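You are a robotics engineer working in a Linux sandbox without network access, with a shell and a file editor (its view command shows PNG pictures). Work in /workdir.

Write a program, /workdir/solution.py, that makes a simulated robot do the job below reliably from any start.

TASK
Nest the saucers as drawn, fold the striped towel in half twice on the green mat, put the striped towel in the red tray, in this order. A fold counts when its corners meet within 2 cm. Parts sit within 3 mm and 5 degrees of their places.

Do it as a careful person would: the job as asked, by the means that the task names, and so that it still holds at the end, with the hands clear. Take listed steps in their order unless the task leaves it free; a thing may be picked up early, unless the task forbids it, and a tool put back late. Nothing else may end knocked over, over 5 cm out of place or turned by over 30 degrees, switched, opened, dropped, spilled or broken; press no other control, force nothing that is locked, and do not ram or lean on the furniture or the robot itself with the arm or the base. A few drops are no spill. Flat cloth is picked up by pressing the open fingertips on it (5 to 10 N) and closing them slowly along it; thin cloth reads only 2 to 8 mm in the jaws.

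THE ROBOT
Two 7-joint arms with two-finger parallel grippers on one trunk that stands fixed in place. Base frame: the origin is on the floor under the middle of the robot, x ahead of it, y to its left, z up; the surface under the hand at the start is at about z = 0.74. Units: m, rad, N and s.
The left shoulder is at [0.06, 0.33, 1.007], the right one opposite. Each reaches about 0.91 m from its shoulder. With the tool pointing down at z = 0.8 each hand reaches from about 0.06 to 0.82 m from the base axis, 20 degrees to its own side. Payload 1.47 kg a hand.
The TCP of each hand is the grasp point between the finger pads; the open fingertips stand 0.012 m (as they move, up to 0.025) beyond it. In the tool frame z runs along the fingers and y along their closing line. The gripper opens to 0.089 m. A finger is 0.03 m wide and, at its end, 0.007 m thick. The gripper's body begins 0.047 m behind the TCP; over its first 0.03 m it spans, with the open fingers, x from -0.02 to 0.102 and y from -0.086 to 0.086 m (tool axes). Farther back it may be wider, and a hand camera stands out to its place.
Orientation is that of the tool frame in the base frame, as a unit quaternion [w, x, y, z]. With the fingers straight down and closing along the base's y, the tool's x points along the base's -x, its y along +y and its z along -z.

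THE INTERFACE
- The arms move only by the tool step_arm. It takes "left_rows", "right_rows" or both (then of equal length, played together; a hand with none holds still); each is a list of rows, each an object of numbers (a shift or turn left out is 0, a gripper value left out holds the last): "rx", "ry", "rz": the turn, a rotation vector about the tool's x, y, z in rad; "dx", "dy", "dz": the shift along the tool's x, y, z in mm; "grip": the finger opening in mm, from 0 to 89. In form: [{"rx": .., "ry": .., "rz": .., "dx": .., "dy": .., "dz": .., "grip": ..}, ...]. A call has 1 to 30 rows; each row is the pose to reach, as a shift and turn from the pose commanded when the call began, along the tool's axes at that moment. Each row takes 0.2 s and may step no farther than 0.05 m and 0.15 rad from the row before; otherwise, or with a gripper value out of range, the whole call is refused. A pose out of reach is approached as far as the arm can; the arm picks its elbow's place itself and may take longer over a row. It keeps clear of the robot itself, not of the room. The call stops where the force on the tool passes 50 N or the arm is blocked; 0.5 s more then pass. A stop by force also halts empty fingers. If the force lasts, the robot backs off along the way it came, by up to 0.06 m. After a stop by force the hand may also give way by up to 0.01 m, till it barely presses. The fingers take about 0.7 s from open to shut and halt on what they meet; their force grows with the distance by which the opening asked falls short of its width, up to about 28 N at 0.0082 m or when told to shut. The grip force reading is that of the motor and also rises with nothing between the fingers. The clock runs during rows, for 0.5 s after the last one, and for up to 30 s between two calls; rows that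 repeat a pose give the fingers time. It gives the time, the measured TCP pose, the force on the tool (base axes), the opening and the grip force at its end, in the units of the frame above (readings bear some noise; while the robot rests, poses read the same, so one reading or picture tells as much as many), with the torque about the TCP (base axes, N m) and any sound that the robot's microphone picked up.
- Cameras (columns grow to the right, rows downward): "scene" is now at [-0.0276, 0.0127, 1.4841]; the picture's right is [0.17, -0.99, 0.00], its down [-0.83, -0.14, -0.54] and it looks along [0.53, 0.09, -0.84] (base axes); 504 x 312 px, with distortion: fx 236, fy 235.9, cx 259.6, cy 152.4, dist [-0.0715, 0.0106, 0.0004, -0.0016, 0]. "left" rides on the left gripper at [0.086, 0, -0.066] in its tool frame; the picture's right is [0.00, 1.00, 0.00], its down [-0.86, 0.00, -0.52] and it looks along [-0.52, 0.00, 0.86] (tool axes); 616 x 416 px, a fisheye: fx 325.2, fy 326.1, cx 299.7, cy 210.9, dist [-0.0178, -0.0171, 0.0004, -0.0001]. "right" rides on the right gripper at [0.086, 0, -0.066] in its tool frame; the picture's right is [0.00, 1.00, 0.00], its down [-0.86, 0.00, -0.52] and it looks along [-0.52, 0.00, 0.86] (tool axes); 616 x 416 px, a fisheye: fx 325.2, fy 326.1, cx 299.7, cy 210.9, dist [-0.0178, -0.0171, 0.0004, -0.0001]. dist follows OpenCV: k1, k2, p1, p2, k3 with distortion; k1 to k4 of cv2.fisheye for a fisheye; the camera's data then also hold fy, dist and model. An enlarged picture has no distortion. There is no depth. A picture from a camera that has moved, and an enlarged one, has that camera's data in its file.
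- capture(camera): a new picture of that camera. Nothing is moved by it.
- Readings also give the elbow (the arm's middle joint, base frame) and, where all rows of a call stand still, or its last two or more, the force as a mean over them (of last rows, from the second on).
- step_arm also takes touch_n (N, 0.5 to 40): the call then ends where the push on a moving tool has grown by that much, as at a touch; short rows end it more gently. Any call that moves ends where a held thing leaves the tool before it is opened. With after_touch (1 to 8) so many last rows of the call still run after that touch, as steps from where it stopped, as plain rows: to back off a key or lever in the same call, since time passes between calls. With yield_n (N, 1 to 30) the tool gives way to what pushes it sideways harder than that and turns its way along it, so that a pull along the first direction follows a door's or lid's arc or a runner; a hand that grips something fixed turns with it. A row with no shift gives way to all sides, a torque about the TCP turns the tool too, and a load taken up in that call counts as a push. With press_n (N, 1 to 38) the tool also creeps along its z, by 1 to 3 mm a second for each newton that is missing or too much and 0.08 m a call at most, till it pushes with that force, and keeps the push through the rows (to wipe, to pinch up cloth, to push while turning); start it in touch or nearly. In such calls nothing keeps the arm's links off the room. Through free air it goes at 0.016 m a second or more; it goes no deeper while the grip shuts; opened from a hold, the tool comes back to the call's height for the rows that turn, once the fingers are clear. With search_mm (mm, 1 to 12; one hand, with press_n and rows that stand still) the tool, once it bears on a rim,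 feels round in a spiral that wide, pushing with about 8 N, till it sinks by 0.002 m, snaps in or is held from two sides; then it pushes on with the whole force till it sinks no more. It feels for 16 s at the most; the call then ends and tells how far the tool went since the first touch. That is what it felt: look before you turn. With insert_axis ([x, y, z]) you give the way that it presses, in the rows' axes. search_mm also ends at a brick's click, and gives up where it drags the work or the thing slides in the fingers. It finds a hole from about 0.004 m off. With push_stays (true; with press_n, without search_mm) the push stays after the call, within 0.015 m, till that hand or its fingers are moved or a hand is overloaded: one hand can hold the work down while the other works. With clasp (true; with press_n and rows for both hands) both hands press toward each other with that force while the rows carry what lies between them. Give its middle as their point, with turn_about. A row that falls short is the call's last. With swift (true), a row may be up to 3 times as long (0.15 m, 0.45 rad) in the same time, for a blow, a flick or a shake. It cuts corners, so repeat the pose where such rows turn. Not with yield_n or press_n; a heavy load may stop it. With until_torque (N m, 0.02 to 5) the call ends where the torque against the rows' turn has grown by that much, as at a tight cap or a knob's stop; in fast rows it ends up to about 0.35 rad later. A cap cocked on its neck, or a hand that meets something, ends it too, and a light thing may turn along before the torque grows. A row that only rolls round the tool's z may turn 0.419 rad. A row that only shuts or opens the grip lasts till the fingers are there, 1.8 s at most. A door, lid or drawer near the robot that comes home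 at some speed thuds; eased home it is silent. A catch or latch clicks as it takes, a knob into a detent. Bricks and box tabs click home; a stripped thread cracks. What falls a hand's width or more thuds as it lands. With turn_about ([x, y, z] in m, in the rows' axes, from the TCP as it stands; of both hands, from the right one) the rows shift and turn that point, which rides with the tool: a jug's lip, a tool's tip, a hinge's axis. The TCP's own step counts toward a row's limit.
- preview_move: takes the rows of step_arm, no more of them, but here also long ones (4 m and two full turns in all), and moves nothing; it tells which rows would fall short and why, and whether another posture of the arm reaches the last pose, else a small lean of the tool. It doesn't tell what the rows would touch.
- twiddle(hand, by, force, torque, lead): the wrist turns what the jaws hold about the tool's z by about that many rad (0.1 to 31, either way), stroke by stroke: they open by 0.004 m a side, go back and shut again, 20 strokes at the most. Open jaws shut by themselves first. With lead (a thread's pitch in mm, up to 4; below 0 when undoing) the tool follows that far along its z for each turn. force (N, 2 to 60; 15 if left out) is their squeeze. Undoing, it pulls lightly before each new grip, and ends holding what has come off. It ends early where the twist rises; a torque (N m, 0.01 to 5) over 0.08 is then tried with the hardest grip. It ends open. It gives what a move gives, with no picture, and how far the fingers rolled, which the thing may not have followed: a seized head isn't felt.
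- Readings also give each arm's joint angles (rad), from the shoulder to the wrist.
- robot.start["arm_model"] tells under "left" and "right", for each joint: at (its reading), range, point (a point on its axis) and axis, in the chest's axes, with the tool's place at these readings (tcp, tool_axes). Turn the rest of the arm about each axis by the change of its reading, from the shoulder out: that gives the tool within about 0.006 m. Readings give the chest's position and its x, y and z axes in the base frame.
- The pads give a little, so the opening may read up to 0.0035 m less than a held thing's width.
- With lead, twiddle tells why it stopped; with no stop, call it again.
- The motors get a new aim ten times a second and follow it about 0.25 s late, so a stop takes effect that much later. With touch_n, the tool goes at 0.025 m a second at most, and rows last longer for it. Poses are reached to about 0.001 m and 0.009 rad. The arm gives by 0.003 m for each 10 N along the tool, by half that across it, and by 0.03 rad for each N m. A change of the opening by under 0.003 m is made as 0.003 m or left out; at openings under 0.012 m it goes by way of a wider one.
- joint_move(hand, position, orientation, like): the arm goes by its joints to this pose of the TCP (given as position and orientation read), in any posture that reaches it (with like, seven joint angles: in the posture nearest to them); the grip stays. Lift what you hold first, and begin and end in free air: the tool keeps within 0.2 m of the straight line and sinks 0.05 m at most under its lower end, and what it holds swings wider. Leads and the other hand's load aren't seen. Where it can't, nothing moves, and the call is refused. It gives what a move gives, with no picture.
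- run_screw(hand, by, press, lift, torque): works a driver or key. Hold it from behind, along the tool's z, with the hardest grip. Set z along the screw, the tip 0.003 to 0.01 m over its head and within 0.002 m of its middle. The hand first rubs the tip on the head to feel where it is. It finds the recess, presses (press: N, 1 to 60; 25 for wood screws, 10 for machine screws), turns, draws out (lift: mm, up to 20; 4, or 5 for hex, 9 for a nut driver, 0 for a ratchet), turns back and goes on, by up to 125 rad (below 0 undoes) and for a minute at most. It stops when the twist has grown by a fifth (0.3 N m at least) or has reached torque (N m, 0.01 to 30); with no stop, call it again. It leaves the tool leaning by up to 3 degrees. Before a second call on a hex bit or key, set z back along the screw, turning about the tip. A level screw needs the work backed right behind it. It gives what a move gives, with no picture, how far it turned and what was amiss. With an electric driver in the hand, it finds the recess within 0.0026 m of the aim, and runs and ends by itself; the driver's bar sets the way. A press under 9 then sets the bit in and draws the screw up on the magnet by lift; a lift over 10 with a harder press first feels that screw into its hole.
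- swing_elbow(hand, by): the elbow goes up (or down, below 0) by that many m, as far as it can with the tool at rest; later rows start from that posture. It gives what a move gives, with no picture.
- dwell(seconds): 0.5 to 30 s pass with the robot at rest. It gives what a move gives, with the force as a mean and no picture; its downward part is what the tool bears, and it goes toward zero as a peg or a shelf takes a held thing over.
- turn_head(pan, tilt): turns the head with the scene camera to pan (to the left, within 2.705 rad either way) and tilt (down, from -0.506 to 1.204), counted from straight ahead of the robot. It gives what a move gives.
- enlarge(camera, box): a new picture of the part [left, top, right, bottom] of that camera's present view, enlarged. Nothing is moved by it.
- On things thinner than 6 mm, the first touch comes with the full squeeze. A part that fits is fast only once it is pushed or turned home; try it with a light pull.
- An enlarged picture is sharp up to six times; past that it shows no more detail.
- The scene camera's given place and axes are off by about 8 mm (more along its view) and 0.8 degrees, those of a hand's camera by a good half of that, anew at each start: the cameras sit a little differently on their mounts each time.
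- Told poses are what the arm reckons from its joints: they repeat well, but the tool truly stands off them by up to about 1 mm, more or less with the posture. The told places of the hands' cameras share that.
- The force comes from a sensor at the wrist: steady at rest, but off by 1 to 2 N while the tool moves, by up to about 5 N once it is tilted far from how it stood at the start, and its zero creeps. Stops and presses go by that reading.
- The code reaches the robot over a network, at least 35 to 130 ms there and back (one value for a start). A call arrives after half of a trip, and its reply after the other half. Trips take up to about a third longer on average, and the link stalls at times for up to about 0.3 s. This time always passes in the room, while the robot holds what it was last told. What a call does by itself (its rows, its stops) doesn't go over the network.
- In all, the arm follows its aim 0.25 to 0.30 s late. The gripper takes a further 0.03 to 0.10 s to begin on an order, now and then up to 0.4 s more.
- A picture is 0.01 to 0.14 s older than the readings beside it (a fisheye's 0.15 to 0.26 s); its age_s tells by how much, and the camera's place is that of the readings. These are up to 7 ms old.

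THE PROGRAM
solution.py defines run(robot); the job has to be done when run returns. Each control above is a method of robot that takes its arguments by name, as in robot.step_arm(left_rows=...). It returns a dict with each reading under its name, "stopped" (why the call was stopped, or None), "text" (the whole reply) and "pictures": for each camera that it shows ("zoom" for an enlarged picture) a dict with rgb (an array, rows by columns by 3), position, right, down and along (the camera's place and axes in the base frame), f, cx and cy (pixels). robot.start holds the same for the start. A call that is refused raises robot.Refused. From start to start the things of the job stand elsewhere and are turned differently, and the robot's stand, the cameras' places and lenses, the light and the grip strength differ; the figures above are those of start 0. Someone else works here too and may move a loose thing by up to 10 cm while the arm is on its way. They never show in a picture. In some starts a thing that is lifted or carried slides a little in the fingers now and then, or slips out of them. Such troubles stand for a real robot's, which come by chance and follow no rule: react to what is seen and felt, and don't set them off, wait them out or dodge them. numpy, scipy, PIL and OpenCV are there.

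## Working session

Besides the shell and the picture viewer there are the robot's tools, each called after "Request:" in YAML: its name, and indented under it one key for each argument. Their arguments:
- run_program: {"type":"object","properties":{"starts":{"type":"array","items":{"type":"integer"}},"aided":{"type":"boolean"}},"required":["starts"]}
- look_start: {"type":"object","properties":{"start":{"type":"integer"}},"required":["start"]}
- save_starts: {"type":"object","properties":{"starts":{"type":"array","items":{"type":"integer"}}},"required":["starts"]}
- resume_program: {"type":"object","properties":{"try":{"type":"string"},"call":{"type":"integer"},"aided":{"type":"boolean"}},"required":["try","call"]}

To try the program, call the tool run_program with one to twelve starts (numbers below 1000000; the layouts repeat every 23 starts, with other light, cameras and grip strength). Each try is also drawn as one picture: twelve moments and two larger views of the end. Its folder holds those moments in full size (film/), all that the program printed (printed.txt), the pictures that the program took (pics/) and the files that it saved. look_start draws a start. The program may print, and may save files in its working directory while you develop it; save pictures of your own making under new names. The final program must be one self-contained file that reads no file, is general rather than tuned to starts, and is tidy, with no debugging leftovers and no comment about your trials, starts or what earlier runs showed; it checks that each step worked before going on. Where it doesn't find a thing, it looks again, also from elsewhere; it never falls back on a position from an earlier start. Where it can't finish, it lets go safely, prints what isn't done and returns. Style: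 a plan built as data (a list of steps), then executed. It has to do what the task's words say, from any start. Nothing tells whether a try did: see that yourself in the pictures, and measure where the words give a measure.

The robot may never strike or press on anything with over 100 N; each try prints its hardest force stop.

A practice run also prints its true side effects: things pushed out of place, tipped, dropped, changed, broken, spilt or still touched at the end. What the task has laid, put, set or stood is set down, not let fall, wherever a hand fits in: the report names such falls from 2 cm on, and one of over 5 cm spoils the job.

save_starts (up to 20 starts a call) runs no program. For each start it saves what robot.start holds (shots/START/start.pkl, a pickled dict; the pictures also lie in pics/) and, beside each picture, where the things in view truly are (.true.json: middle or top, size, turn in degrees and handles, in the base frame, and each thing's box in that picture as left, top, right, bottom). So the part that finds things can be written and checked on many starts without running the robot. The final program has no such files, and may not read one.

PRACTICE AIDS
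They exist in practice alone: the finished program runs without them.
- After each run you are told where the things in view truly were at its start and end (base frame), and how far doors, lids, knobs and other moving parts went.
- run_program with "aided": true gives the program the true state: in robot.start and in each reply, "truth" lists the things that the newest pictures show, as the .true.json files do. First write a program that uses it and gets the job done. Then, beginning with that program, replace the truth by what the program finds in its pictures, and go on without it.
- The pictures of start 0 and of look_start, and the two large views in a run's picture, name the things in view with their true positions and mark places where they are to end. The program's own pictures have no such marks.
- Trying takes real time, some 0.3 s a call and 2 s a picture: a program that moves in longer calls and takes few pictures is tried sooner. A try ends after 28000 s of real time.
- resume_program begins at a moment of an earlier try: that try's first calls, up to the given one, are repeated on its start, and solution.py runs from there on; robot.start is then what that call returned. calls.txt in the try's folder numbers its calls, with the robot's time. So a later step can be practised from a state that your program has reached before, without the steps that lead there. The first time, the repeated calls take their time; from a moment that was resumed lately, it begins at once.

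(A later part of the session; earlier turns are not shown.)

```bash
cd /workdir; cat b.sh lg.sh st.py mont.py ed.py dev/z_log.py dev/r0.py dev/p1.py dev/rs.py dev/tv.py
```

```text
cd /workdir; (cat src/*.py dev/z_log.py; for f in $2; do cat dev/$f.py; done; echo "DEV=dict($1)") > solution.py; python3 -m py_compile solution.py && python3 -m pyflakes solution.py 2>/dev/null | head
for d in $(ls -d runs/* | tail -${1:-1}); do echo "== $d"; grep -vE "^  [0-9]" $d/log.txt | grep -E "${2:-.}" | cut -c1-240 | tr -s ' '; done
import sys,glob,cv2,numpy as np
ims=[]
for d in sorted(glob.glob('runs/*'))[-int(sys.argv[1]):]:
    i=cv2.imread(d+'/strip.png')
    if i is not None: cv2.putText(i,d[5:],(4,16),0,0.5,(0,255,255),1); ims.append(i)
H=max(i.shape[0] for i in ims); cv2.imwrite("v_a.png",np.hstack([np.pad(i,((0,H-i.shape[0]),(0,0),(0,0))) for i in ims])[:int(sys.argv[2]) if len(sys.argv)>2 else H])
import sys,cv2,numpy as np
w=int(sys.argv[1]); cols=int(sys.argv[2]); ims=[]
for f in sys.argv[3:]:
    i=cv2.imread(f); h=int(w*416/616); s=min(w/i.shape[1],h/i.shape[0]); i=cv2.resize(i,None,fx=s,fy=s,interpolation=cv2.INTER_AREA); o=np.zeros((h,w,3),np.uint8); o[:i.shape[0],:i.shape[1]]=i[:h,:w]; ims.append(o)
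ims+=[ims[0]*0]*(-len(ims)%cols)
cv2.imwrite('v_a.png',np.vstack([np.hstack(ims[i:i+cols]) for i in range(0,len(ims),cols)]))
def sub(p,a,b):
    p='/workdir/'+p; s=open(p).read(); assert a in s,(p,a); open(p,'w').write(s.replace(a,b))

# ======== development only
import builtins, json, traceback, time as _time
np.set_printoptions(precision=1,suppress=True,linewidth=220)
_LOG=open('log.txt','w'); _TR=open('truth.jsonl','w')
def print(*a): builtins.print(*a,file=_LOG,flush=True)
T={}; LAST={}; STRIP=[]
class Spy:
    def __init__(s,r):
        s.r=r; s.start=r.start; s.Refused=r.Refused; s.n=0; s.see(r.start)
    def see(s,r):
        for t in r.get('truth',[]): T[t['name']]=t
        if 'time' in r: LAST['time']=r['time']
    def __getattr__(s,name):
        f=getattr(s.r,name)
        def g(**k):
            s.n+=1; r=f(**k); s.see(r); LAST['n']=s.n
            if r.get('truth') and name in('capture','enlarge'): builtins.print(json.dumps({'n':s.n,'truth':r['truth']}),file=_TR,flush=True)
            if name in('step_arm','joint_move'):
                std=('time','left_','right_','chest','head pan','left joints allow','right joints allow','stops so far','stopped in')
                for h in HANDS:
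                    if h+'_rows' in k or k.get('hand')==h: print(f"  {s.n} t{r['time']:.1f}",h,r[h+'_position'],'F',r[h+'_ft_force'],'op',r[h+'_opening'],r[h+'_finger_force'],'j',[r[h+'_joint angles'][q] for q in (2,6)],(r['stopped'] or '')[:60])
                for l in r['text'].split('\n'):
                    if not l.startswith(std): print('    #',s.n,l[:200])
            return r
        return g
def tname(n): return {'lid':'saucer lid','stand':'saucer stand'}.get(n,n+' mixing saucer')
def mm(v): return str(np.round(np.array(v)*1000).astype(int).tolist()).replace(' ','')
def wrap(name,after):
    f=globals()[name]
    def g(*a,**k):
        r=f(*a,**k)
        try: after(r,*a,**k)
        except Exception: print('logfail',traceback.format_exc())
        return r
    globals()[name]=g
def _fr(r,view,name,*a,**k):
    t=T.get(tname(name))
    if r is None: print('R',LAST['n'],name,'NONE'); return
    s=f"R {LAST['n']} {name} sup {r.support:.2f} tilt {np.degrees(np.arccos(r.axis[2])):.1f}"
    if t: s+=f"/{t['tilt']} err {(r.centre-r.axis*(shape_of(name).rim-t['size'][2]/2)-t['centre'])*1000}"
    print(s)
wrap('find_round',_fr)
_seat=seat
def seat(job,name,nb):
    a=job.arms; mv=a.move; pr=a.press; H=[]
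    global holding; h0=holding
    def holding(*x): H.append(h0(*x)); return H[-1]
    def move(g,*x,**k):
        r=mv(g,*x,**k)
        if 'touch_n' in k: print('R touch',bool(r),(a.pose('right')-H[-1])[:3]*1000)
        return r
    def press(*x): pr(*x); print('R pressed',(a.pose('right')-H[-1])[:3]*1000)
    a.move=move; a.press=press
    try: return _seat(job,name,nb)
    finally: a.move=mv; a.press=pr; holding=h0
def dev_released(job,name):
    s=fit_round(job.hand_view(),shape_of(name),home_of(job,name)); t=T.get(tname(name)); st=T.get('saucer stand')
    print('R released',name,'sup %.2f'%s.support,'A-home(tool)',(s.centre-home_of(job,name))@job.arms.axes('right')*1000,np.degrees(s.axis[:2]),mm(np.array(t['centre'])-st['centre']) if t else '',mm(st['centre'][:2]) if st else '')
def dev_lifted(job):
    a=job.arms; print('W lifted',[(round(a.gap(h),1),a.readings[h+'_finger_force']) for h in HANDS]); v=job.hand_view(); STRIP.append(v.rgb)
    t=T.get('striped towel')
    if t: print('W  up',''.join(mm(np.array(q)-a.pose('right')[:3]) for q in t['own_corners'][1:3]))
wrap('see_held',lambda r,job,name,v:print('R',LAST['n'],'held',r[0]*1000,np.degrees(r[1][:2])))
def _tw(r,job,**k):
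    t=T.get('striped towel'); o=job.mat.centre; s=f"W {LAST['n']} seen "+''.join(mm((c-o)[:2]) for c in r[:4])
    if t:
        c=np.array(t['own_corners']); d=np.linalg.norm(c[:,None]-c[None],axis=2)*1000
        s+=' true '+''.join(mm(q-o) for q in c)+' F%.0f N%.0f max%.0f'%(d[0,3],d[1,2],d.max())
    print(s)
    if r.area<0.1 and LAST.get('area',1)-r.area>0.01: STRIP.append(job.towel_view.rgb)
    LAST['area']=r.area
wrap('see_towel',_tw)
def _cal(r,views,mat):
    t=T.get('green mat'); print('C mat',mm(r[0].centre[:2]),(r[0].centre-t['top'])[:2]*1000 if t else '',{k:np.r_[v[:3]*1000,np.degrees(v[3:])] for k,v in r[1].items()})
wrap('calibrate',_cal)
def snap(job,centre=None,h=0.17):
    v=job.eyes.enlarge(job.mat.point(0,0) if centre is None else centre,h,h*1.25); STRIP.append(v.rgb)
_run=run
def _fake(job): job.stack=Sighting(at(job.mat.point(0.13,-0.307),0.834),Z,1)
def dev_plan():
    if DEV.get('only')=='towel': PLAN[1:7]=[Step('fake',_fake,(),1)]
    if DEV.get('only')=='nest': PLAN[7:]=[]
def run(robot):
    spy=Spy(robot)
    dev_plan()
    for i,st in enumerate(PLAN):
        def act(job,*a,_f=st.action,_t=st.title):
            LAST['job']=job; print('STEP',spy.n,_t,'t=%.0f'%LAST['time']); return _f(job,*a)
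        PLAN[i]=st._replace(action=act)
    try: _run(spy)
    except Exception: print('CRASH',[l.strip() for l in traceback.format_exc().splitlines() if "solution.py" in l][-3:],traceback.format_exc().splitlines()[-1])
    job=LAST['job']
    try:
        if DEV.get('only')!='towel':
            snap(job,job.mat.point(0.1,-0.3)); st=T.get('saucer stand')
            if st: print('STACK',mm((np.array(st['centre'])-job.mat.point(0.13,-0.3075))[:2]),[mm(np.array(T[tname(n)]['centre'])-st['centre'])+str(T[tname(n)]['tilt']) for n in NESTING_ORDER])
        snap(job,job.mat.point(0.2,0.375)); t=T.get('striped towel') if DEV.get('only')!='nest' else None
        if t:
            c=np.array(t['own_corners']); print('END max',round(1000*np.linalg.norm(c[:,None]-c[None],axis=2).max()),''.join(mm(q-c[0]) for q in c),'outline',''.join(mm(np.array(q)-job.mat.point(0.2,0.375)) for q in t['corners']))
        if DEV.get('leaflet'): job.eyes.aim_head(job.mat.point(0.45,0.2)); STRIP.append(job.eyes.enlarge(at(job.mat.point(0.42,0.14),0.87),0.14,0.22).rgb)
        ims=[cv2.resize((255*(i/255.)**0.7).astype(np.uint8),(200,150),interpolation=cv2.INTER_AREA) for i in STRIP]
        cv2.imwrite('strip.png',np.vstack(ims)[...,::-1])
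    except Exception: print('endfail',traceback.format_exc())
def resumed(robot):
    spy=Spy(robot); job=Job(spy); LAST['job']=job
    job.mat=Rectangle(np.array(DEV['mat']),DEV['ang'],MAT_SIZE); job.eyes.mounts={k:np.array(v) for k,v in DEV['mounts'].items()}
    _fake(job); job.arms.settle(); job.eyes.look('scene'); return job
def corners(job,tag=None):
    job.eyes.robot.capture(camera='scene'); c=np.array(T['striped towel']['own_corners'])
    if tag: print('W',tag,'FR-FL',mm(c[3]-c[0]),'NR-NL',mm(c[2]-c[1]),'FL',mm(c[0]-job.mat.centre),'NL',mm(c[1]-job.mat.centre))
    return c
def run(robot):
    try: main(resumed(robot))
    except Exception: print('CRASH',[l.strip() for l in traceback.format_exc().splitlines() if "solution.py" in l][-3:],traceback.format_exc().splitlines()[-1])
    if STRIP: cv2.imwrite('strip.png',np.vstack([cv2.resize(i.astype(np.uint8),(300,225),interpolation=cv2.INTER_AREA) for i in STRIP])[...,::-1])
def main(job):
    a=job.arms; c=corners(job,'start')
    for F,gap,d in ((1,0,X),(2,0,X),(4,0,X),(1,30,-X),(2,30,-X),(4,30,-X),(1,0,Y),(2,0,Y),(2,0,-Y),(4,30,-Y)):
        p=at(c[2]+X*0.03+Y*0.03,TABLE+0.007); yaw=facing('right',-Y)
        a.move({'right':pose(p+Z*0.03,yaw)},grip=gap); a.move({'right':pose(p,yaw)},0.01); a.press(['right'],F); z=a.pose('right')[2]; f=a.readings['right_ft_force']
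        a.move({'right':shifted(a.pose('right'),d*0.012)},0.003,press_n=F); z2=a.pose('right')[2]
        a.rise(['right'],TABLE+0.04); n=corners(job); print('W',F,gap,d,'z %.1f %.1f'%((z-TABLE)*1000,(z2-TABLE)*1000),f,'moved',[mm(q) for q in n-c]); c=n
import sys
exec(open('/workdir/dev/tv.py').read())
R=Run('runs/'+sys.argv[1])
print(f"mat={np.round(R.mat.centre,4).tolist()},ang={R.mat.angle:.4f},mounts={ {k:np.round(v,5).tolist() for k,v in R.mounts.items()} }")
import json,glob,pickle,sys
exec(''.join(open(f).read() for f in sorted(glob.glob('/workdir/src/[a-f]_*.py'))))
np.set_printoptions(precision=2,suppress=True,linewidth=200)
def loadpic(f):
    j=json.load(open(f[:-4]+'.json')); j['rgb']=cv2.imread(f)[:,:,::-1].copy(); return j
def mkview(cam,p,mount=np.zeros(6)):
    return View(cam,p,np.array([p['right'],p['down'],p['along']]).T,mount)
import re,os
class Run:
    def __init__(s,d):
        s.d=d; s.log=open(d+'/log.txt').read().split('\n')
        ns=[int(l.split()[0]) for l in open(d+'/calls.txt') if re.search('capture|enlarge',l)]
        ps=[p for p in sorted(glob.glob(d+'/pics/*.png')) if '/000_' not in p]; s.pic=dict(zip(ns,ps))
        s.truth={}
        if os.path.exists(d+'/truth.jsonl'):
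            for l in open(d+'/truth.jsonl'): j=json.loads(l); s.truth[j['n']]={t['name']:t for t in j['truth']}
        k=[n for n in s.pic if 'scene' not in s.pic[n]][:5]; s.mounts={'right':np.zeros(6),'scene':np.zeros(6),'left':np.zeros(6)}
        V=[s.view(n) for n in k]; s.mat,m=calibrate(V,rough_mat(V[0])); s.mounts.update(m)
    def view(s,n):
        f=s.pic[n]; c='right' if '_right' in f else 'left' if '_left' in f else 'scene'; return mkview(c,loadpic(f),s.mounts[c])
def tname(n): return {'lid':'saucer lid','stand':'saucer stand'}.get(n,n+' mixing saucer')
def draw(v,s,shape,w=240):
    u=v.project(s.centre); h=0.045/np.linalg.norm(s.centre-v.position)*v.picture['f']; k=w/2/h
    im=cv2.warpAffine(v.rgb,np.array([[k,0,w/2-k*u[0]],[0,k,w/2-k*u[1]]]),(w,w),flags=cv2.INTER_CUBIC).clip(0,255).astype(np.uint8)
    for p in v.project(s.centre+spokes(s.axis,36)*shape.edge): cv2.circle(im,tuple(((p-u)*k+w/2).round().astype(int)),1,(255,0,255),-1)
    return im
def sheet(ims,cols):
    ims=list(ims)+[ims[0]*0]*(-len(ims)%cols); cv2.imwrite('/workdir/v_a.png',np.vstack([np.hstack(ims[i:i+cols]) for i in range(0,len(ims),cols)])[...,::-1])
```

```bash
cd /workdir; cat src/h_nest.py; ls runs | tail -20; ls runs/100_start10; ls dev
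```

```text
# ---------------------------------------------------------------------------------------------- nesting

NESTING_ORDER = ("blue", "green", "yellow", "orange", "red", "lid")
LOOKING_HEIGHT = 0.06
GIVE_AT_TOUCH = 0.0006

# How a thing is held: the gap to come with, to squeeze with and that it then reads; the fingertips' height over its
# rim; and how much nearer to the hand's camera the rim looks, since its near side shows from a slant.
Hold = namedtuple("Hold", "wide tight width tips slant")
BY_THE_WALL = Hold(76, 54, 58, -0.011, 0.0005)
BY_THE_KNOB = Hold(40, 8, 13, 0.007, 0.0025)


def hold_of(name):
    return BY_THE_KNOB if name == "lid" else BY_THE_WALL


def upright(sighting):
    """The sighting, with a tilt that is too small to be told from none left out."""
    return sighting._replace(axis=Z) if sighting.axis[2] > np.cos(0.045) else sighting


def loose_things(job):
    """Where the scene camera shows the stand, if it is still bare, and the things that are not yet nested."""
    job.arms.park()
    centre = at(job.mat.point(-0.02, -0.30), BOARD + SAUCER.rim)
    view = job.eyes.enlarge(centre, 0.28, 0.30)
    places = {}
    for name in ("stand",) * (not job.nested) + NESTING_ORDER[len(job.nested):]:
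        taken = [found[0] for found in places.values() if found]
        places[name] = [place for place in candidates(view, name, at(centre, BOARD + shape_of(name).rim), 0.32)
                        if job.mat.local(place)[0] > -0.24 and not hidden_by_stack(job, view, place)
                        and all(apart(place, other) > 0.03 for other in taken)]
    return places


def search_places(job, name):
    """Places from which the hand's camera covers the board and the table around it."""
    return [at(job.mat.point(ahead, left), BOARD + shape_of(name).rim)
            for ahead, left in ((0.1, -0.33), (0.1, -0.48), (-0.1, -0.48), (-0.1, -0.33), (-0.1, -0.18), (0.1, -0.18))]


def hidden_by_stack(job, view, place):
    if not job.nested:
        return False
    ray = (view.position - place) / (view.position - place)[2]
    return min(apart(place + ray * (height - place[2]), job.stack.centre)
               for height in np.linspace(BOARD + 0.02, job.stack.centre[2], 5)) < 0.03


def free_yaw(place, hold, neighbours, stack):
    """The yaw at which the fingers keep clear of the neighbours, and the gripper's body of the stack."""
    def room(point, yaw, low, high):
        local = (point - place) @ tool_axes(yaw, (0.0, 0.0))[:, :2]
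        local[1] = abs(local[1])
        return np.linalg.norm(local - np.clip(local, low, high))

    def merit(yaw):
        gaps = [room(point, yaw, (-0.015, 0.0), (0.015, hold.wide / 2000 + 0.012)) - 0.03 for point in neighbours]
        if stack is not None:
            gaps.append(0.5 * (room(stack, yaw, (-0.02, 0.0), (0.102, 0.086)) - 0.025))
        return min(gaps + [0.015]) - 0.002 * abs(yaw - liked)

    outward = heading(place - SHOULDERS["right"])
    if apart(place, SHOULDERS["right"]) < SHORTEST_REACH + 0.08:
        liked, yaws = outward - PI, outward - PI + np.arange(-0.7, 0.71, 0.1)
    else:
        liked, yaws = -PI / 2, np.arange(-5.0, outward - 0.6, 0.1)
    return max(yaws, key=merit)


def travel(job, goal, **options):
    """Take the right hand to a pose by a way that passes over the stack."""
    arms = job.arms
    now, height = arms.pose("right"), job.stack.centre[2] + 0.035 if job.stack else 0.0
    height = max(height, TABLE + 0.055)
    way = [np.r_[at(point, max(point[2], height)), point[3:]] for point in (now, goal)]
    return arms.follow({"right": way + [goal]}, 0.035, **options)


def look_for(job, name, guesses, choose_yaw, **spreads):
    """Find a thing with the hand's camera, and end looking at it from straight over it."""
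    for guess in guesses:
        for _ in range(4):
            travel(job, pose(guess + Z * LOOKING_HEIGHT, choose_yaw(guess)), grip=hold_of(name).wide)
            seen = find_round(job.hand_view(), name, guess, 0.15, **spreads)
            if seen is None:
                break
            if apart(seen.centre, guess) < 0.012:
                return upright(seen)
            guess = seen.centre
    raise Trouble(f"the {name} part is not in sight")


def grasp_of(job, name, seen):
    """The pose that grips a thing with the jaws square to its axis, and how far the arm's reach pitches the fingers."""
    hold, yaw = hold_of(name), job.arms.pose("right")[3]
    square = tool_axes(yaw, lean_of(-seen.axis))
    for pitch in sorted(np.arange(-30, 31) * 0.02, key=abs):
        tips = seen.centre + seen.axis * (hold.tips + max(0.0, 0.015 * abs(pitch) - 0.004))
        grasp = pose(tips, yaw, lean_of(square @ [np.sin(pitch), 0.0, np.cos(pitch)]), hold.width)
        if np.array_equal(within_reach("right", grasp), grasp):
            return grasp, abs(pitch)
    raise Trouble(f"the {name} part is out of reach")


def pick_up(job, name, seen):
    """Grip a thing and lift it. Returns its rim and axis in the tool's axes."""
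    arms, hold = job.arms, hold_of(name)
    grasp = grasp_of(job, name, seen)[0]
    arms.move({"right": shifted(grasp, seen.axis * 0.03)}, 0.02)
    blocked = arms.move({"right": grasp}, 0.01, touch_n=5)
    again = fit_round(job.hand_view(), shape_of(name), seen.centre, seen.axis)
    if blocked or again.support < 0.35 or apart(again.centre, seen.centre) > 0.007:
        raise Trouble(f"the {name} part is not between the fingers")
    arms.grip(["right"], hold.tight)
    check_held(job, name)
    held = (seen.centre - arms.pose("right")[:3]) @ arms.axes("right"), seen.axis @ arms.axes("right")
    arms.move({"right": shifted(arms.pose("right"), Z * 0.035)}, 0.015)
    check_held(job, name)
    return held


def bring_out(job, name, seen, neighbours):
    """Set a thing that cannot be gripped squarely where it lies on a free spot of the mat."""
    arms = job.arms
    spots = [job.mat.point(ahead, left) for ahead in (-0.14, -0.07, 0.0) for left in (-0.19, -0.12)]
    spot = max(spots, key=lambda point: min([apart(point, other) for other in neighbours] + [0.09])
               + min(apart(point, SHOULDERS["right"]), 0.3) - 0.01 * apart(point, seen.centre))
    spot = at(spot, TABLE + shape_of(name).rim)
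    down = holding(spot, Z, arms.pose("right")[3], pick_up(job, name, seen))
    arms.follow({"right": [shifted(down, Z * 0.045), shifted(down, Z * 0.015)]}, 0.025)
    arms.move({"right": shifted(down, -Z * 0.008)}, 0.004, touch_n=3)
    release(job, name)
    return spot


def check_held(job, name):
    if not hold_of(name).tight + 1.2 < job.arms.gap("right") < hold_of(name).width + 4:
        raise Trouble(f"the {name} part is not in the fingers")


def release(job, name):
    """Open a hair first: a light thing may jump as the squeeze ends, and the fingers then still cage it."""
    for gap in (hold_of(name).width + 1, hold_of(name).wide):
        job.arms.grip(["right"], gap)


def see_held(job, name, view):
    """The held thing's rim and axis, in the tool's axes and from the fingertips."""
    check_held(job, name)
    hold, axes, tips = hold_of(name), job.arms.axes("right"), job.arms.pose("right")[:3]
    centre = tips + axes[:, 2] * (hold.tips + finger_length(hold.width) - FINGER)
    seen = max((fit_round(view, shape_of(name), centre + axes[:, 0] * shift, -axes[:, 2])
                for shift in (0.0, -0.006, 0.006)), key=lambda sighting: round(sighting.support, 1))
    if seen.support < 0.4:
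        raise Trouble(f"the {name} part does not show in the fingers")
    return (seen.centre - tips) @ axes - X * hold.slant, upright(seen).axis @ axes


def see_stack(job, view, half):
    """Find the top of the stack again; it may have been moved."""
    name = job.nested[-1] if job.nested else "stand"
    seen = find_round(view, name, job.stack.centre, half, axis=job.stack.axis, height_spread=0.002, tilt_spread=0.03)
    return seen and upright(seen)


def holding(centre, axis, yaw, held):
    """The hand's pose that brings a held thing's rim to this centre and axis."""
    lean = np.zeros(2)
    for _ in range(4):
        lean += (tool_axes(yaw, lean) @ held[1] - axis)[:2]
    return pose(centre - tool_axes(yaw, lean) @ held[0], yaw, lean)


def home_of(job, name):
    """Where the rim of a thing is when it sits on top of the stack."""
    below = shape_of(job.nested[-1] if job.nested else "stand")
    rise = below.seat - below.rim + shape_of(name).rim - (0.0015 if name == "lid" else 0.0)
    return job.stack.centre + job.stack.axis * rise


def sits_home(job, name, seen):
    offset = seen.centre - home_of(job, name)
    return np.hypot(*offset[:2]) < 0.005 and abs(offset[2]) < 0.003 and seen.axis @ job.stack.axis > np.cos(0.065)


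def seat(job, name, neighbours):
    """Lower the held thing's foot into the hollow on top of the stack."""
    arms = job.arms
    for _ in range(5):
        yaw = free_yaw(job.stack.centre, hold_of(name), neighbours, None)
        travel(job, pose(job.stack.centre + along(yaw) * 0.055 + Z * (0.05 + hold_of(name).tips), yaw))
        view = job.hand_view()
        held, stack = see_held(job, name, view), see_stack(job, view, 0.15)
        if stack is None:
            raise Trouble("the stack is not in sight")
        moved = apart(stack.centre, job.stack.centre)
        if moved > 0.003 or not job.nested:
            job.stack = stack
        if moved > 0.012:
            continue
        askew = stack.centre - job.stack.centre
        plumbing = np.clip(askew, -0.0006, 0.0006) * [1, 1, 0]
        give = level(stack.centre - SHOULDERS["right"]) * GIVE_AT_TOUCH
        home = holding(home_of(job, name) + askew - plumbing - give, job.stack.axis, yaw, held)
        arms.follow({"right": [shifted(home, Z * 0.025), shifted(home, Z * 0.012)]}, 0.015)
        arms.move({"right": shifted(home, Z * 0.009)})
        check_held(job, name)
        touched = arms.move({"right": shifted(home, -Z * 0.005)}, 0.002, touch_n=3)
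        if touched and arms.pose("right")[2] - home[2] < 0.0022:
            return
        if touched:
            arms.press(["right"], 4)
            if arms.pose("right")[2] - home[2] < 0.002:
                arms.move({"right": shifted(arms.pose("right"), Z * 0.002)})
                return
        arms.rise(["right"], home[2] + 0.025, 0.01)
    raise Trouble(f"the {name} part does not go into its place")


def nest(job, name):
    """Put one saucer, or the lid, on the stack."""
    arms, hold = job.arms, hold_of(name)
    places = loose_things(job)
    neighbours = [found[0] for other, found in places.items() if found and other not in (name, "stand")]
    if not job.nested and name not in job.handled:
        job.stack = look_for(job, "stand", places["stand"] + search_places(job, "stand"), lambda place: -PI / 2,
                             tilt_spread=0.03)

    def choose_yaw(place):
        return free_yaw(place, hold, neighbours, job.stack.centre if apart(place, job.stack.centre) > 0.03 else None)

    guesses = [home_of(job, name)] * (name in job.handled) + places[name] + search_places(job, name)
    seen = look_for(job, name, guesses, choose_yaw, height_spread=0.006)
    if not sits_home(job, name, seen):
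        if grasp_of(job, name, seen)[1] > 0.07 or (name == "lid" and seen.axis[2] < np.cos(0.06)):
            seen = look_for(job, name, [bring_out(job, name, seen, neighbours)], choose_yaw)
        pick_up(job, name, seen)
        job.handled.add(name)
        seat(job, name, neighbours)
        release(job, name)
        arms.rise(["right"], home_of(job, name)[2] + LOOKING_HEIGHT, 0.02)
        seen = find_round(job.hand_view(), name, home_of(job, name), 0.05, axis=job.stack.axis)
        if seen is None or not sits_home(job, name, seen):
            raise Trouble(f"the {name} part does not sit in its place")
    job.stack = job.stack._replace(centre=home_of(job, name))
    job.nested.append(name)


092_start14
093_start14
094_start0
095_start14
095_start24
096_start11
096_start13
096_start15
096_start16
096_start24
097_start24
098_start24
099_start24
100_start10
100_start16
100_start2
100_start20
100_start24
100_start7
101_start10
calls.txt
film
film.png
log.txt
pics
printed.txt
solution.py
strip.png
truth.jsonl
cam.py
e1.py
e10.py
e11.py
e12.py
e13.py
e14.py
e15.py
e16.py
e17.py
e18.py
e19.py
e2.py
e20.py
e21.py
e22.py
e23.py
e24.py
e25.py
e26.py
e27.py
e28.py
e3.py
e30.py
e31.py
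e32.py
e33.py
e34.py
e35.py
e36.py
e37.py
e38.py
e39.py
e4.py
e40.py
e41.py
e42.py
e43.py
e44.py
e45.py
e46.py
e47.py
e48.py
e5.py
e6.py
e7.py
e8.py
e9.py
lay.py
p1.py
r0.py
rs.py
s1.py
sh1.py
t_bias.py
t_cand.py
tv.py
x0.py
x1.py
z_log.py
```

View /workdir/runs/100_start7/film.png

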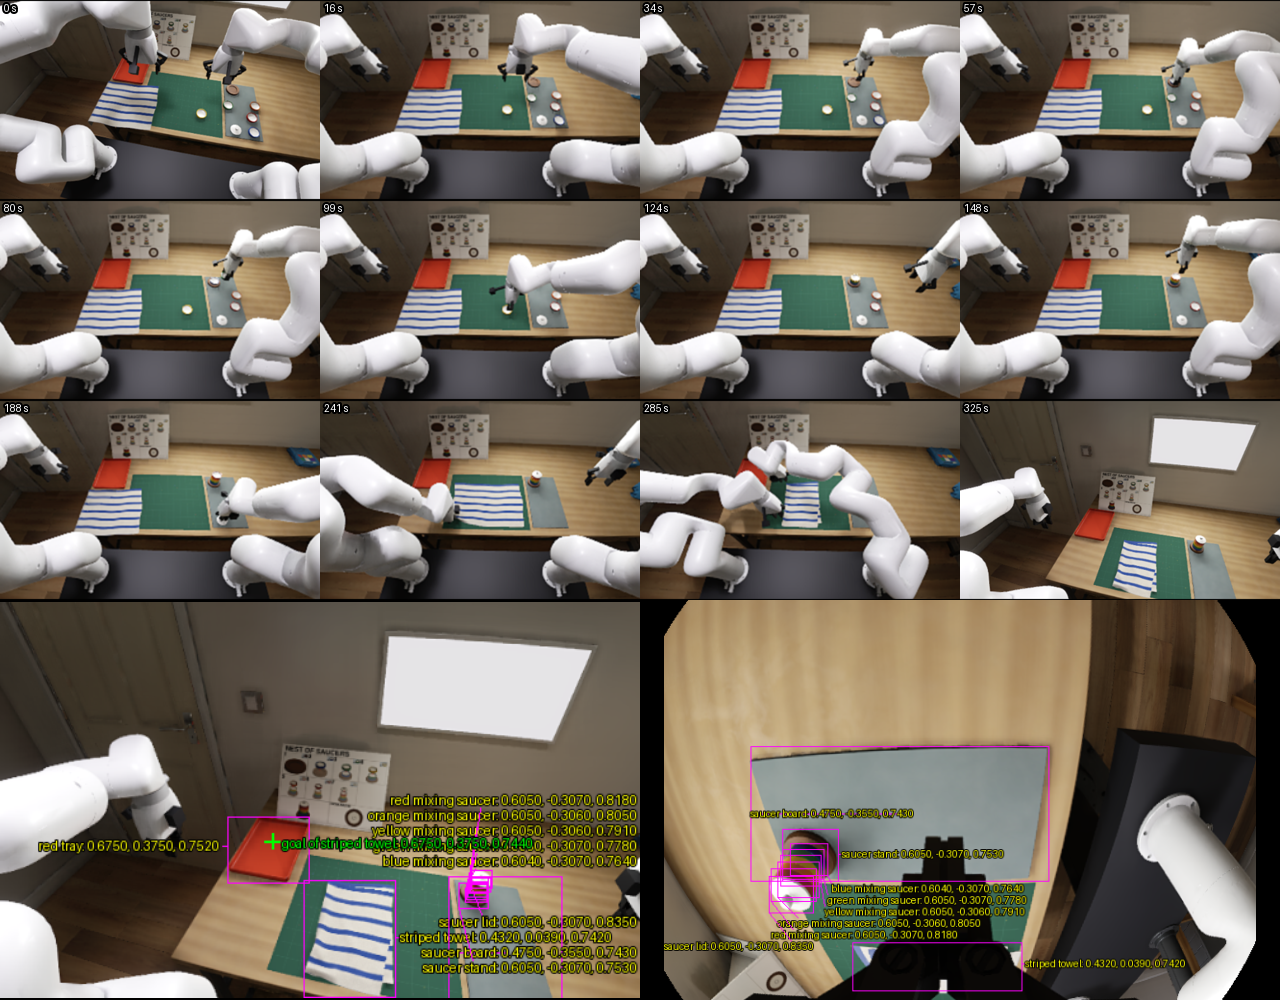

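```bash
cd /workdir; for s in 10 16 7 24 2 20; do echo == $s; grep -E "^(W|STEP|END|[a-z])" runs/100_start$s/log.txt | sed -n '/spread the/,$p' | cut -c1-220; done; cat runs/100_start24/printed.txt | tail -30; grep -i -A12 '"striped towel"' shots/0/*scene*.true.json shots/0/pics/*scene*.true.json 2>/dev/null | head -5
```

```text
== 10
STEP 172 spread the towel on the mat t=229
W 174 seen [45,501][-261,393][-239,127][63,147] true [40,515,-61][-259,513,-45][-238,128,2][61,147,4] F374 N388 max489
W 185 seen [124,186][-176,188][-179,-230][125,-231] true [123,187,1][-174,187,1][-176,-235,2][122,-234,4] F421 N422 max517
STEP 185 crease the towel's corner t=252
W 186 seen [125,185][-176,188][-178,-231][125,-231] true [123,187,1][-174,187,1][-176,-235,2][122,-234,4] F421 N422 max517
STEP 193 fold the towel once t=265
W 198 seen [125,185][-154,185][-180,-231][124,-231] true [123,187,1][-153,183,2][-177,-233,2][121,-234,4] F421 N417 max516
W 216 seen [122,89][-180,91][-177,-122][124,-121] true [125,-116,1][-174,-114,3][-176,-121,5][120,-120,6] F8 N8 max301
STEP 216 fold the towel again t=322
W 217 seen [122,89][-180,91][-177,-122][124,-121] true [125,-116,1][-174,-114,3][-176,-121,5][120,-120,6] F8 N8 max301
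W lifted [(5.3, 3.3), (2.1, 27.7)]
W  up [-11,-15,-33][0,-19,-3]
W 233 seen [177,92][9,93][-23,-101][165,-103] true [124,-118,1][-53,-8,5][164,-100,1][101,-131,5] F27 N236 max236
fold the towel again: the second fold does not lie right
END max 236 [0,0,0][-177,110,4][40,18,0][-23,-13,4] outline [-196,-286,10][-207,-499,16][-36,-475,1][-53,-290,31]
== 16
STEP 171 spread the towel on the mat t=224
W 173 seen [27,416][-242,393][-261,147][21,143] true [31,509,-61][-262,519,-67][-246,150,-44][19,144,4] F371 N370 max474
W 184 seen [90,246][-211,218][-179,-188][124,-176] true [85,246,1][-211,217,1][-176,-185,2][122,-175,4] F423 N404 max514
STEP 184 crease the towel's corner t=247
W 185 seen [90,245][-211,218][-179,-188][124,-176] true [85,246,1][-211,217,1][-176,-185,2][122,-175,4] F423 N404 max514
STEP 192 fold the towel once t=261
W 197 seen [90,246][-187,217][-179,-190][124,-176] true [85,246,1][-185,213,1][-176,-187,2][122,-175,4] F423 N400 max506
W 215 seen [123,204][-181,203][-171,-12][124,-4] true [122,-4,1][-176,5,5][-169,-9,3][116,-3,7] F9 N16 max298
STEP 215 fold the towel again t=319
W 216 seen [123,204][-181,203][-171,-12][124,-4] true [122,-4,1][-176,5,5][-169,-9,3][116,-3,7] F9 N16 max298
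W lifted [(2.3, 27.5), (2.3, 27.7)]
W  up [-2,-5,11][-1,-16,13]
W 232 seen [140,200][-7,199][-18,-15][132,-1] true [120,-3,1][117,12,6][129,4,1][115,-3,4] F6 N15 max16
STEP 232 put the towel in the tray t=352
W 233 seen [140,200][-8,198][-19,-14][133,0] true [120,-3,1][117,12,6][129,4,1][115,-3,4] F6 N15 max16
END max 23 [0,0,0][22,5,5][17,-11,0][3,4,3] outline [-102,59,11][-78,-77,5][127,-42,14][100,88,23]
== 7
STEP 158 spread the towel on the mat t=204
W 160 seen [58,423][-244,344][-226,146][76,163] true [53,512,-79][-246,510,-63][-227,148,2][72,165,4] F357 N368 max474
W 171 seen [122,212][-178,213][-181,-209][122,-209] true [119,215,1][-179,213,1][-178,-209,2][120,-206,4] F421 N422 max518
STEP 171 crease the towel's corner t=230
W 172 seen [122,212][-178,213][-181,-210][122,-209] true [119,215,1][-179,213,1][-178,-209,2][120,-206,4] F421 N422 max518
STEP 179 fold the towel once t=242
W 184 seen [122,212][-153,211][-182,-207][121,-209] true [119,214,1][-154,209,1][-180,-206,2][120,-206,4] F420 N416 max516
W 202 seen [120,137][-184,137][-189,-61][136,-73] true [136,-70,1][-163,-82,5][-188,-60,3][109,-70,6] F27 N33 max324
STEP 202 fold the towel again t=302
W 203 seen [120,137][-184,137][-189,-61][136,-73] true [136,-70,1][-163,-82,5][-188,-60,3][109,-70,6] F27 N33 max324
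fold the towel again: the towel is not in the fingers
END max 330 [0,0,0][-298,-12,6][-330,18,0][-32,0,5] outline [-391,-228,6][-407,-416,1][-77,-434,1][-102,-226,8]
== 24
STEP 184 spread the towel on the mat t=248
W 186 seen [106,502][-245,394][-224,114][80,107] true [95,505,-5][-203,517,-28][-221,114,2][79,108,4] F397 N405 max503
W 196 seen [152,192][-130,184][-128,-231][176,-231] true [151,191,1][-127,184,1][-124,-238,2][173,-230,4] F422 N422 max511
STEP 196 crease the towel's corner t=271
W 197 seen [152,192][-130,184][-128,-231][177,-230] true [151,191,1][-127,184,1][-124,-238,2][173,-230,4] F422 N422 max511
STEP 204 fold the towel once t=283
W 209 seen [152,191][-110,184][-129,-231][176,-231] true [151,191,1][-107,183,2][-126,-235,2][173,-230,4] F422 N418 max508
W 226 seen [174,85][-130,88][-124,-125][173,-120] true [173,-119,1][-125,-113,4][-121,-123,1][159,-125,5] F16 N11 max298
STEP 226 fold the towel again t=343
W 227 seen [174,85][-130,88][-124,-125][173,-120] true [173,-119,1][-125,-113,4][-121,-123,1][159,-125,5] F16 N11 max298
W lifted [(2.4, 28.4), (2.4, 27.6)]
W  up [-2,-7,13][-2,-19,14]
W 243 seen [197,88][38,86][31,-130][179,-119] true [169,-119,1][166,-109,5][177,-116,3][156,-125,4] F15 N13 max23
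STEP 243 put the towel in the tray t=373
W 244 seen [198,87][37,86][31,-129][181,-118] true [169,-119,1][166,-109,5][177,-116,3][156,-125,4] F15 N13 max23
END max 26 [0,0,0][19,2,5][17,-13,1][2,8,3] outline [-99,62,14][-62,-89,6][128,-57,15][109,86,18]
== 2
STEP 191 spread the towel on the mat t=263
W 193 seen [24,501][-262,407][-219,144][80,195] true [16,514,-105][-276,526,-58][-216,147,2][79,196,4] F342 N388 max489
W 204 seen [-9,232][-262,126][-169,-232][122,-169] true [-9,235,1][-245,135,-57][-157,-253,2][122,-167,4] F423 N402 max510
spread the towel on the mat: the towel does not lie open on the mat
STEP 204 spread the towel on the mat t=287
W 206 seen [-9,232][-261,126][-169,-232][122,-169] true [-9,235,1][-245,135,-57][-157,-253,2][122,-167,4] F423 N402 max510
W 216 seen [31,190][-262,115][-169,-232][128,-221] true [32,192,1][-254,120,-12][-163,-253,2][127,-220,4] F423 N384 max511
spread the towel on the mat: the towel does not lie open on the mat
STEP 216 spread the towel on the mat t=304
W 219 seen [31,190][-262,115][-169,-232][128,-221] true [32,192,1][-254,120,-12][-163,-253,2][127,-220,4] F423 N384 max511
W 229 seen [38,183][-256,116][-170,-232][127,-230] true [39,185,1][-252,119,-5][-163,-253,2][125,-229,3] F423 N383 max513
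spread the towel on the mat: the towel does not lie open on the mat
END max 513 [0,0,0][-291,-66,-6][-202,-438,1][86,-414,2] outline [-451,-256,-5][-362,-628,2][-74,-604,3][-160,-190,1]
== 20
STEP 202 spread the towel on the mat t=268
W 204 seen [25,444][-256,340][-136,38][141,157] true [-10,535,-19][-251,430,-50][-135,38,2][139,157,4] F407 N412 max513
W 214 seen [12,228][-262,152][-192,-232][107,-184] true [11,227,1][-250,154,-42][-183,-255,2][106,-184,4] F422 N417 max520
STEP 214 crease the towel's corner t=291
W 215 seen [12,228][-262,152][-192,-232][107,-184] true [11,227,1][-250,154,-42][-183,-255,2][106,-184,4] F422 N417 max520
STEP 222 fold the towel once t=303
W 227 seen [7,228][-262,147][-193,-232][108,-183] true [5,228,1][-248,150,-46][-183,-255,2][106,-183,4] F423 N413 max518
fold the towel once: the left hand does not get to [0.4 0.1 0.8]
END max 303 [0,0,0][-299,-22,0][-302,-26,2][-7,-5,5] outline [-401,-290,11][-386,-499,3][-84,-473,1][-108,-279,7]
shots/0/pics/000_scene.true.json:{"time_s": 0.0, "things": [{"name": "blue mixing saucer", "centre": [0.33, -0.353, 0.755], "size": [0.058, 0.058, 0.018], "yaw": -90.0, "tilt": 0, "foot_top_z": [0.746, 0.764], "box": [371, 187, 390, 205]}, {"name": "green mixing saucer", "centre": [0.511, -0.228, 0.755], "size": [0.058, 0.058, 0.018], "yaw": 159.0, "tilt": 0, "foot_top_z": [0.746, 0.764], "box": [334, 140, 350, 154]}, {"name": "yellow mixing saucer", "centre": [0.411, -0.187, 0.752], "size": [0.058, 0.058, 0.018], "yaw": 33.0, "tilt": 9, "foot_top_z": [0.737, 0.767], "box": [323, 161, 340, 177]}, {"name": "orange mixing saucer", "centre": [0.51, -0.415, 0.753], "size": [0.058, 0.058, 0.018], "yaw": 113.0, "tilt": 11, "foot_top_z": [0.737, 0.769], "box": [383, 147, 399, 162]}, {"name": "red mixing saucer", "centre":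 [0.425, -0.304, 0.755], "size": [0.058, 0.058, 0.018], "yaw": 93.0, "tilt": 0, "foot_top_z": [0.746, 0.764], "box": [355, 162, 373, 178]}, {"name": "saucer lid", "centre": [0.313, -0.211, 0.76], "size": [0.057, 0.057, 0.029], "yaw": 103.0, "tilt": 0, "foot_top_z": [0.746, 0.775], "box": [330, 187, 348, 204]}, {"name": "striped towel", "centre": [0.398, 0.346, 0.742], "corners": [[0.216, 0.176, 0.722], [0.503, 0.114, 0.744], [0.582, 0.52, 0.745], [0.302, 0.575, 0.715]], "top_z": 0.772, "own_corners": [[0.582, 0.52, 0.745], [0.302, 0.575, 0.715], [0.216, 0.176, 0.722], [0.503, 0.114, 0.744]], "lies_open": 1.0, "box": [125, 110, 253, 207]}, {"name": "green mat", "top": [0.475, 0.05, 0.74], "size": [0.48, 0.4], "yaw": -90.0}, {"name": "linen tray", "top": [0.675, 0.425, 0.744], "size": [0.204, 0.264], "yaw": -90.0}, {"name": "red tray", "centre": [0.675, 0.425, 0.752], "size": [0.21, 0.27, 0.025], "yaw": -90.0, "tilt": 0, "foot_top_z": [0.74, 0.765], "box": [157, 76, 222, 123]}, {"name": "saucer board", "centre": [0.475, -0.305, 0.743], "size": [0.2, 0.37, 0.006], "yaw": -90.0, "tilt": 0, "foot_top_z": [0.74, 0.746], "box": [335, 121, 396, 213]}, {"name": "saucer stand", "centre": [0.605, -0.257, 0.753], "size": [0.084, 0.084, 0.014], "yaw": -90.0, "tilt": 0, "foot_top_z": [0.746, 0.76], "box": [338, 121, 359, 139]}]}
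```

```bash
cd /workdir; sed -n '/fold the towel again t/,$p' runs/100_start10/log.txt | cut -c1-200 | head -40; grep -l "left the\|slip" runs/*/log.txt | wc -l; grep -h "#" runs/100*/log.txt | sed 's/^ *# [0-9]* //' | cut -c1-70 | sort | uniq -c | sort -rn | head; cat runs/100_start24/printed.txt | head -5; sed -n 1,60p dev/x1.py
```

```text
STEP 216 fold the towel again t=322
W 217 seen [122,89][-180,91][-177,-122][124,-121] true [125,-116,1][-174,-114,3][-176,-121,5][120,-120,6] F8 N8 max301
  218 t325.5 left [0.3035, 0.097, 0.8239] F [0.6, -0.4, -0.5] op 0.0451 0.1 j [0.902, 2.11] 
  218 t325.5 right [0.2972, -0.0499, 0.8236] F [0.1, 0.2, 0.4] op 0.0443 0.1 j [1.04, 2.283] 
  219 t326.6 left [0.3013, 0.0988, 0.794] F [0.6, -0.7, 0.0] op 0.0451 0.1 j [0.972, 2.162] 
  219 t326.6 right [0.2965, -0.0499, 0.7943] F [0.0, 0.1, 0.2] op 0.0443 0.2 j [1.133, 2.485] 
  221 t327.8 left [0.3015, 0.0978, 0.7677] F [0.3, -0.5, 0.1] op 0.0451 0.0 j [1.079, 2.421] 
  221 t327.8 right [0.2972, -0.0502, 0.7666] F [0.0, 0.1, 0.2] op 0.0443 0.0 j [1.002, 2.78] 
  222 t329.4 left [0.3018, 0.0981, 0.7665] F [0.7, -0.5, -0.1] op 0.0451 0.1 j [1.079, 2.436] 
  222 t329.4 right [0.2979, -0.0498, 0.765] F [-0.2, -0.8, 5.1] op 0.0443 0.2 j [0.983, 2.8] 
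  223 t332.9 left [0.3186, 0.0966, 0.7665] F [-2.3, 0.1, 10.7] op 0.0053 3.3 j [1.007, 2.756] 
  223 t332.9 right [0.3159, -0.0483, 0.7691] F [0.0, 0.9, 9.1] op 0.0023 27.6 j [0.862, 2.964] 
  224 t334.6 left [0.3195, 0.0974, 0.8088] F [0.6, -3.6, -0.2] op 0.0053 3.3 j [0.901, 2.258] 
  224 t334.6 right [0.3147, -0.0487, 0.8065] F [0.2, 3.4, 0.2] op 0.0021 27.7 j [0.991, 2.56] 
W lifted [(5.3, 3.3), (2.1, 27.7)]
W  up [-11,-15,-33][0,-19,-3]
  227 t342.0 left [0.5849, 0.0987, 0.7753] F [-0.9, -4.0, -0.5] op 0.0053 4.7 j [0.532, 2.108] 
  227 t342.0 right [0.5894, -0.0475, 0.7753] F [-0.5, 3.9, 1.0] op 0.0021 28.2 j [0.588, 2.171] 
  228 t343.4 left [0.5845, 0.0998, 0.7753] F [-0.9, -0.3, -0.4] op 0.0304 0.1 j [0.532, 2.107] 
  228 t343.4 right [0.5895, -0.0488, 0.7756] F [-0.2, 0.8, 0.2] op 0.03 0.1 j [0.588, 2.169] 
  229 t346.2 left [0.6292, 0.0985, 0.778] F [0.6, -0.8, 0.0] op 0.0304 0.0 j [0.471, 2.288] 
  229 t346.2 right [0.6341, -0.0468, 0.7781] F [0.1, 0.1, 0.8] op 0.03 0.1 j [0.52, 2.363] 
  230 t347.9 left [0.6285, 0.0987, 0.894] F [0.2, -0.3, -0.2] op 0.0304 0.1 j [0.572, 2.215] 
  230 t347.9 right [0.6336, -0.0467, 0.8946] F [0.1, 0.5, 0.2] op 0.03 0.0 j [0.611, 2.302] 
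  231 t349.3 left [0.6284, 0.2379, 0.934] F [1.2, -0.8, 0.4] op 0.0304 0.0 j [0.597, 1.913] 
  231 t349.3 right [0.633, -0.186, 0.9343] F [0.1, 0.5, 0.5] op 0.03 0.1 j [0.621, 2.019] 
  232 t352.9 left [0.3997, 0.5003, 1.0044] F [0.7, -0.7, -0.2] op 0.0304 0.0 j [0.195, -0.524] 
  232 t352.9 right [0.4002, -0.5002, 1.0054] F [-0.2, 0.4, -0.1] op 0.03 0.1 j [0.29, 1.016] 
W 233 seen [177,92][9,93][-23,-101][165,-103] true [124,-118,1][-53,-8,5][164,-100,1][101,-131,5] F27 N236 max236
fold the towel again: the second fold does not lie right
Not done: fold the towel again; put the towel in the tray
STACK [0,0] ['[0,-1,11]0', '[0,0,25]0', '[0,0,38]0', '[0,0,52]0', '[0,-1,65]0', '[0,-1,82]0']
END max 236 [0,0,0][-177,110,4][40,18,0][-23,-13,4] outline [-196,-286,10][-207,-499,16][-36,-475,1][-53,-290,31]
10
      1 right hand out of reach, approached as far as the arm can: row 2 (row 
      1 left hand out of reach, approached as far as the arm can: row 2 (row 2
      1 left hand out of reach, approached as far as the arm can: row 1 (row 1
import numpy as np, cv2, builtins
from scipy.spatial.transform import Rotation as Rot
np.set_printoptions(precision=4,suppress=True,linewidth=200)
_LOG=open('log.txt','w')
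def print(*a): builtins.print(*a,file=_LOG,flush=True)
PI=np.pi; UP=np.array([0,0,1.]); HANDS=('left','right')
def Rq(q): return Rot.from_quat([q[1],q[2],q[3],q[0]]).as_matrix()
def down(yaw=0,lean=(0,0)):
    return Rot.from_rotvec([lean[1],-lean[0],0]).as_matrix()@Rot.from_euler('z',yaw).as_matrix()@np.diag([-1.,1,-1])
def tip(g): return float(np.interp(g,[0,6,15,30,45,60,75,89],[.0242,.0249,.0253,.0249,.0235,.0211,.0172,.0122]))
def unit(v):
    v=np.array([v[0],v[1],0.]); return v/np.linalg.norm(v)
def ang(v): return np.arctan2(v[1],v[0])
def at(p,z): return np.array([p[0],p[1],z])
def yaw_cam(h,d):
    a=ang(d)-PI; mid=2.57 if h=='left' else -2.5
    return a+2*PI*np.round((mid-a)/(2*PI))
class X:
    def __init__(s,robot):
        s.r=robot; s.T={}; s.upd(robot.start)
    def upd(s,r):
        if 'left_position' in r: s.st=r
        for t in r.get('truth',[]): s.T[t['name']]=t
        return r
    def pos(s,h): return np.array(s.st[h+'_position'])
    def R(s,h): return Rq(s.st[h+'_orientation'])
    def state(s,h):
        R=s.R(h); z=R[:,2]; n=np.hypot(z[0],z[1]); lean=z[:2]/max(n,1e-9)*np.arctan2(n,-z[2])
        Q=down(0,lean)@np.diag([-1.,1,-1]); cam=Q.T@R[:,0]
        return s.pos(h),yaw_cam(h,cam),lean
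    def rows(s,h,pts,grip=None):
        p0,R0=s.pos(h),s.R(h); out=[]
        for p,yaw,lean in pts:
            d=R0.T@(np.array(p)-p0); rv=Rot.from_matrix(R0.T@down(yaw,lean)).as_rotvec()
            row=dict(zip(('dx','dy','dz','rx','ry','rz'),map(float,np.r_[d*1000,rv])))
            if grip is not None: row['grip']=float(grip)
            out.append(row)
        return out
    def go(s,G,step=0.04,grip=None,tag='',**k):
        A={};B={};n=1
        for h,g in G.items():
            a=s.state(h); g=list(g)+[None]*(3-len(g))
            b=[np.array(g[i],float) if g[i] is not None else a[i] for i in range(3)]
            if g[1] is not None and g[2] is None: b[2]=np.zeros(2)
            A[h],B[h]=a,b
            n=max(n,int(max(np.linalg.norm(b[0]-a[0])/step,(abs(b[1]-a[1])+np.linalg.norm(b[2]-a[2]))/0.135))+1)
        m=22 if max(abs(B[h][1]-A[h][1]) for h in G)>2.9 else 30
        for i0 in range(0,n,m):
            ts=[(i+1)/n for i in range(i0,min(n,i0+m))]
            r=s.call(tag,**{h+'_rows':s.rows(h,[[a+(b-a)*t for a,b in zip(A[h],B[h])] for t in ts],grip) for h in G},**k)
        return r
    def path(s,P,tag='',grip=None,**k): return s.call(tag,**{h+'_rows':s.rows(h,P[h],grip) for h in P},**k)
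    def call(s,tag='',**k):
        r=s.upd(s.r.step_arm(**k))
        for h in HANDS:
            if h+'_rows' in k:
                print(f"{r['time']:.1f}",tag,h,r[h+'_position'],'F',r[h+'_ft_force'],'T',r[h+'_torque'],'op',r[h+'_opening'],r[h+'_finger_force'],r['stopped'] or '')
        std=('time','left_','right_','chest','head pan','left joints allow','right joints allow','stops so far')
        for l in r['text'].split('\n'):
            if not l.startswith(std): print('    #',tag,l[:200])
```

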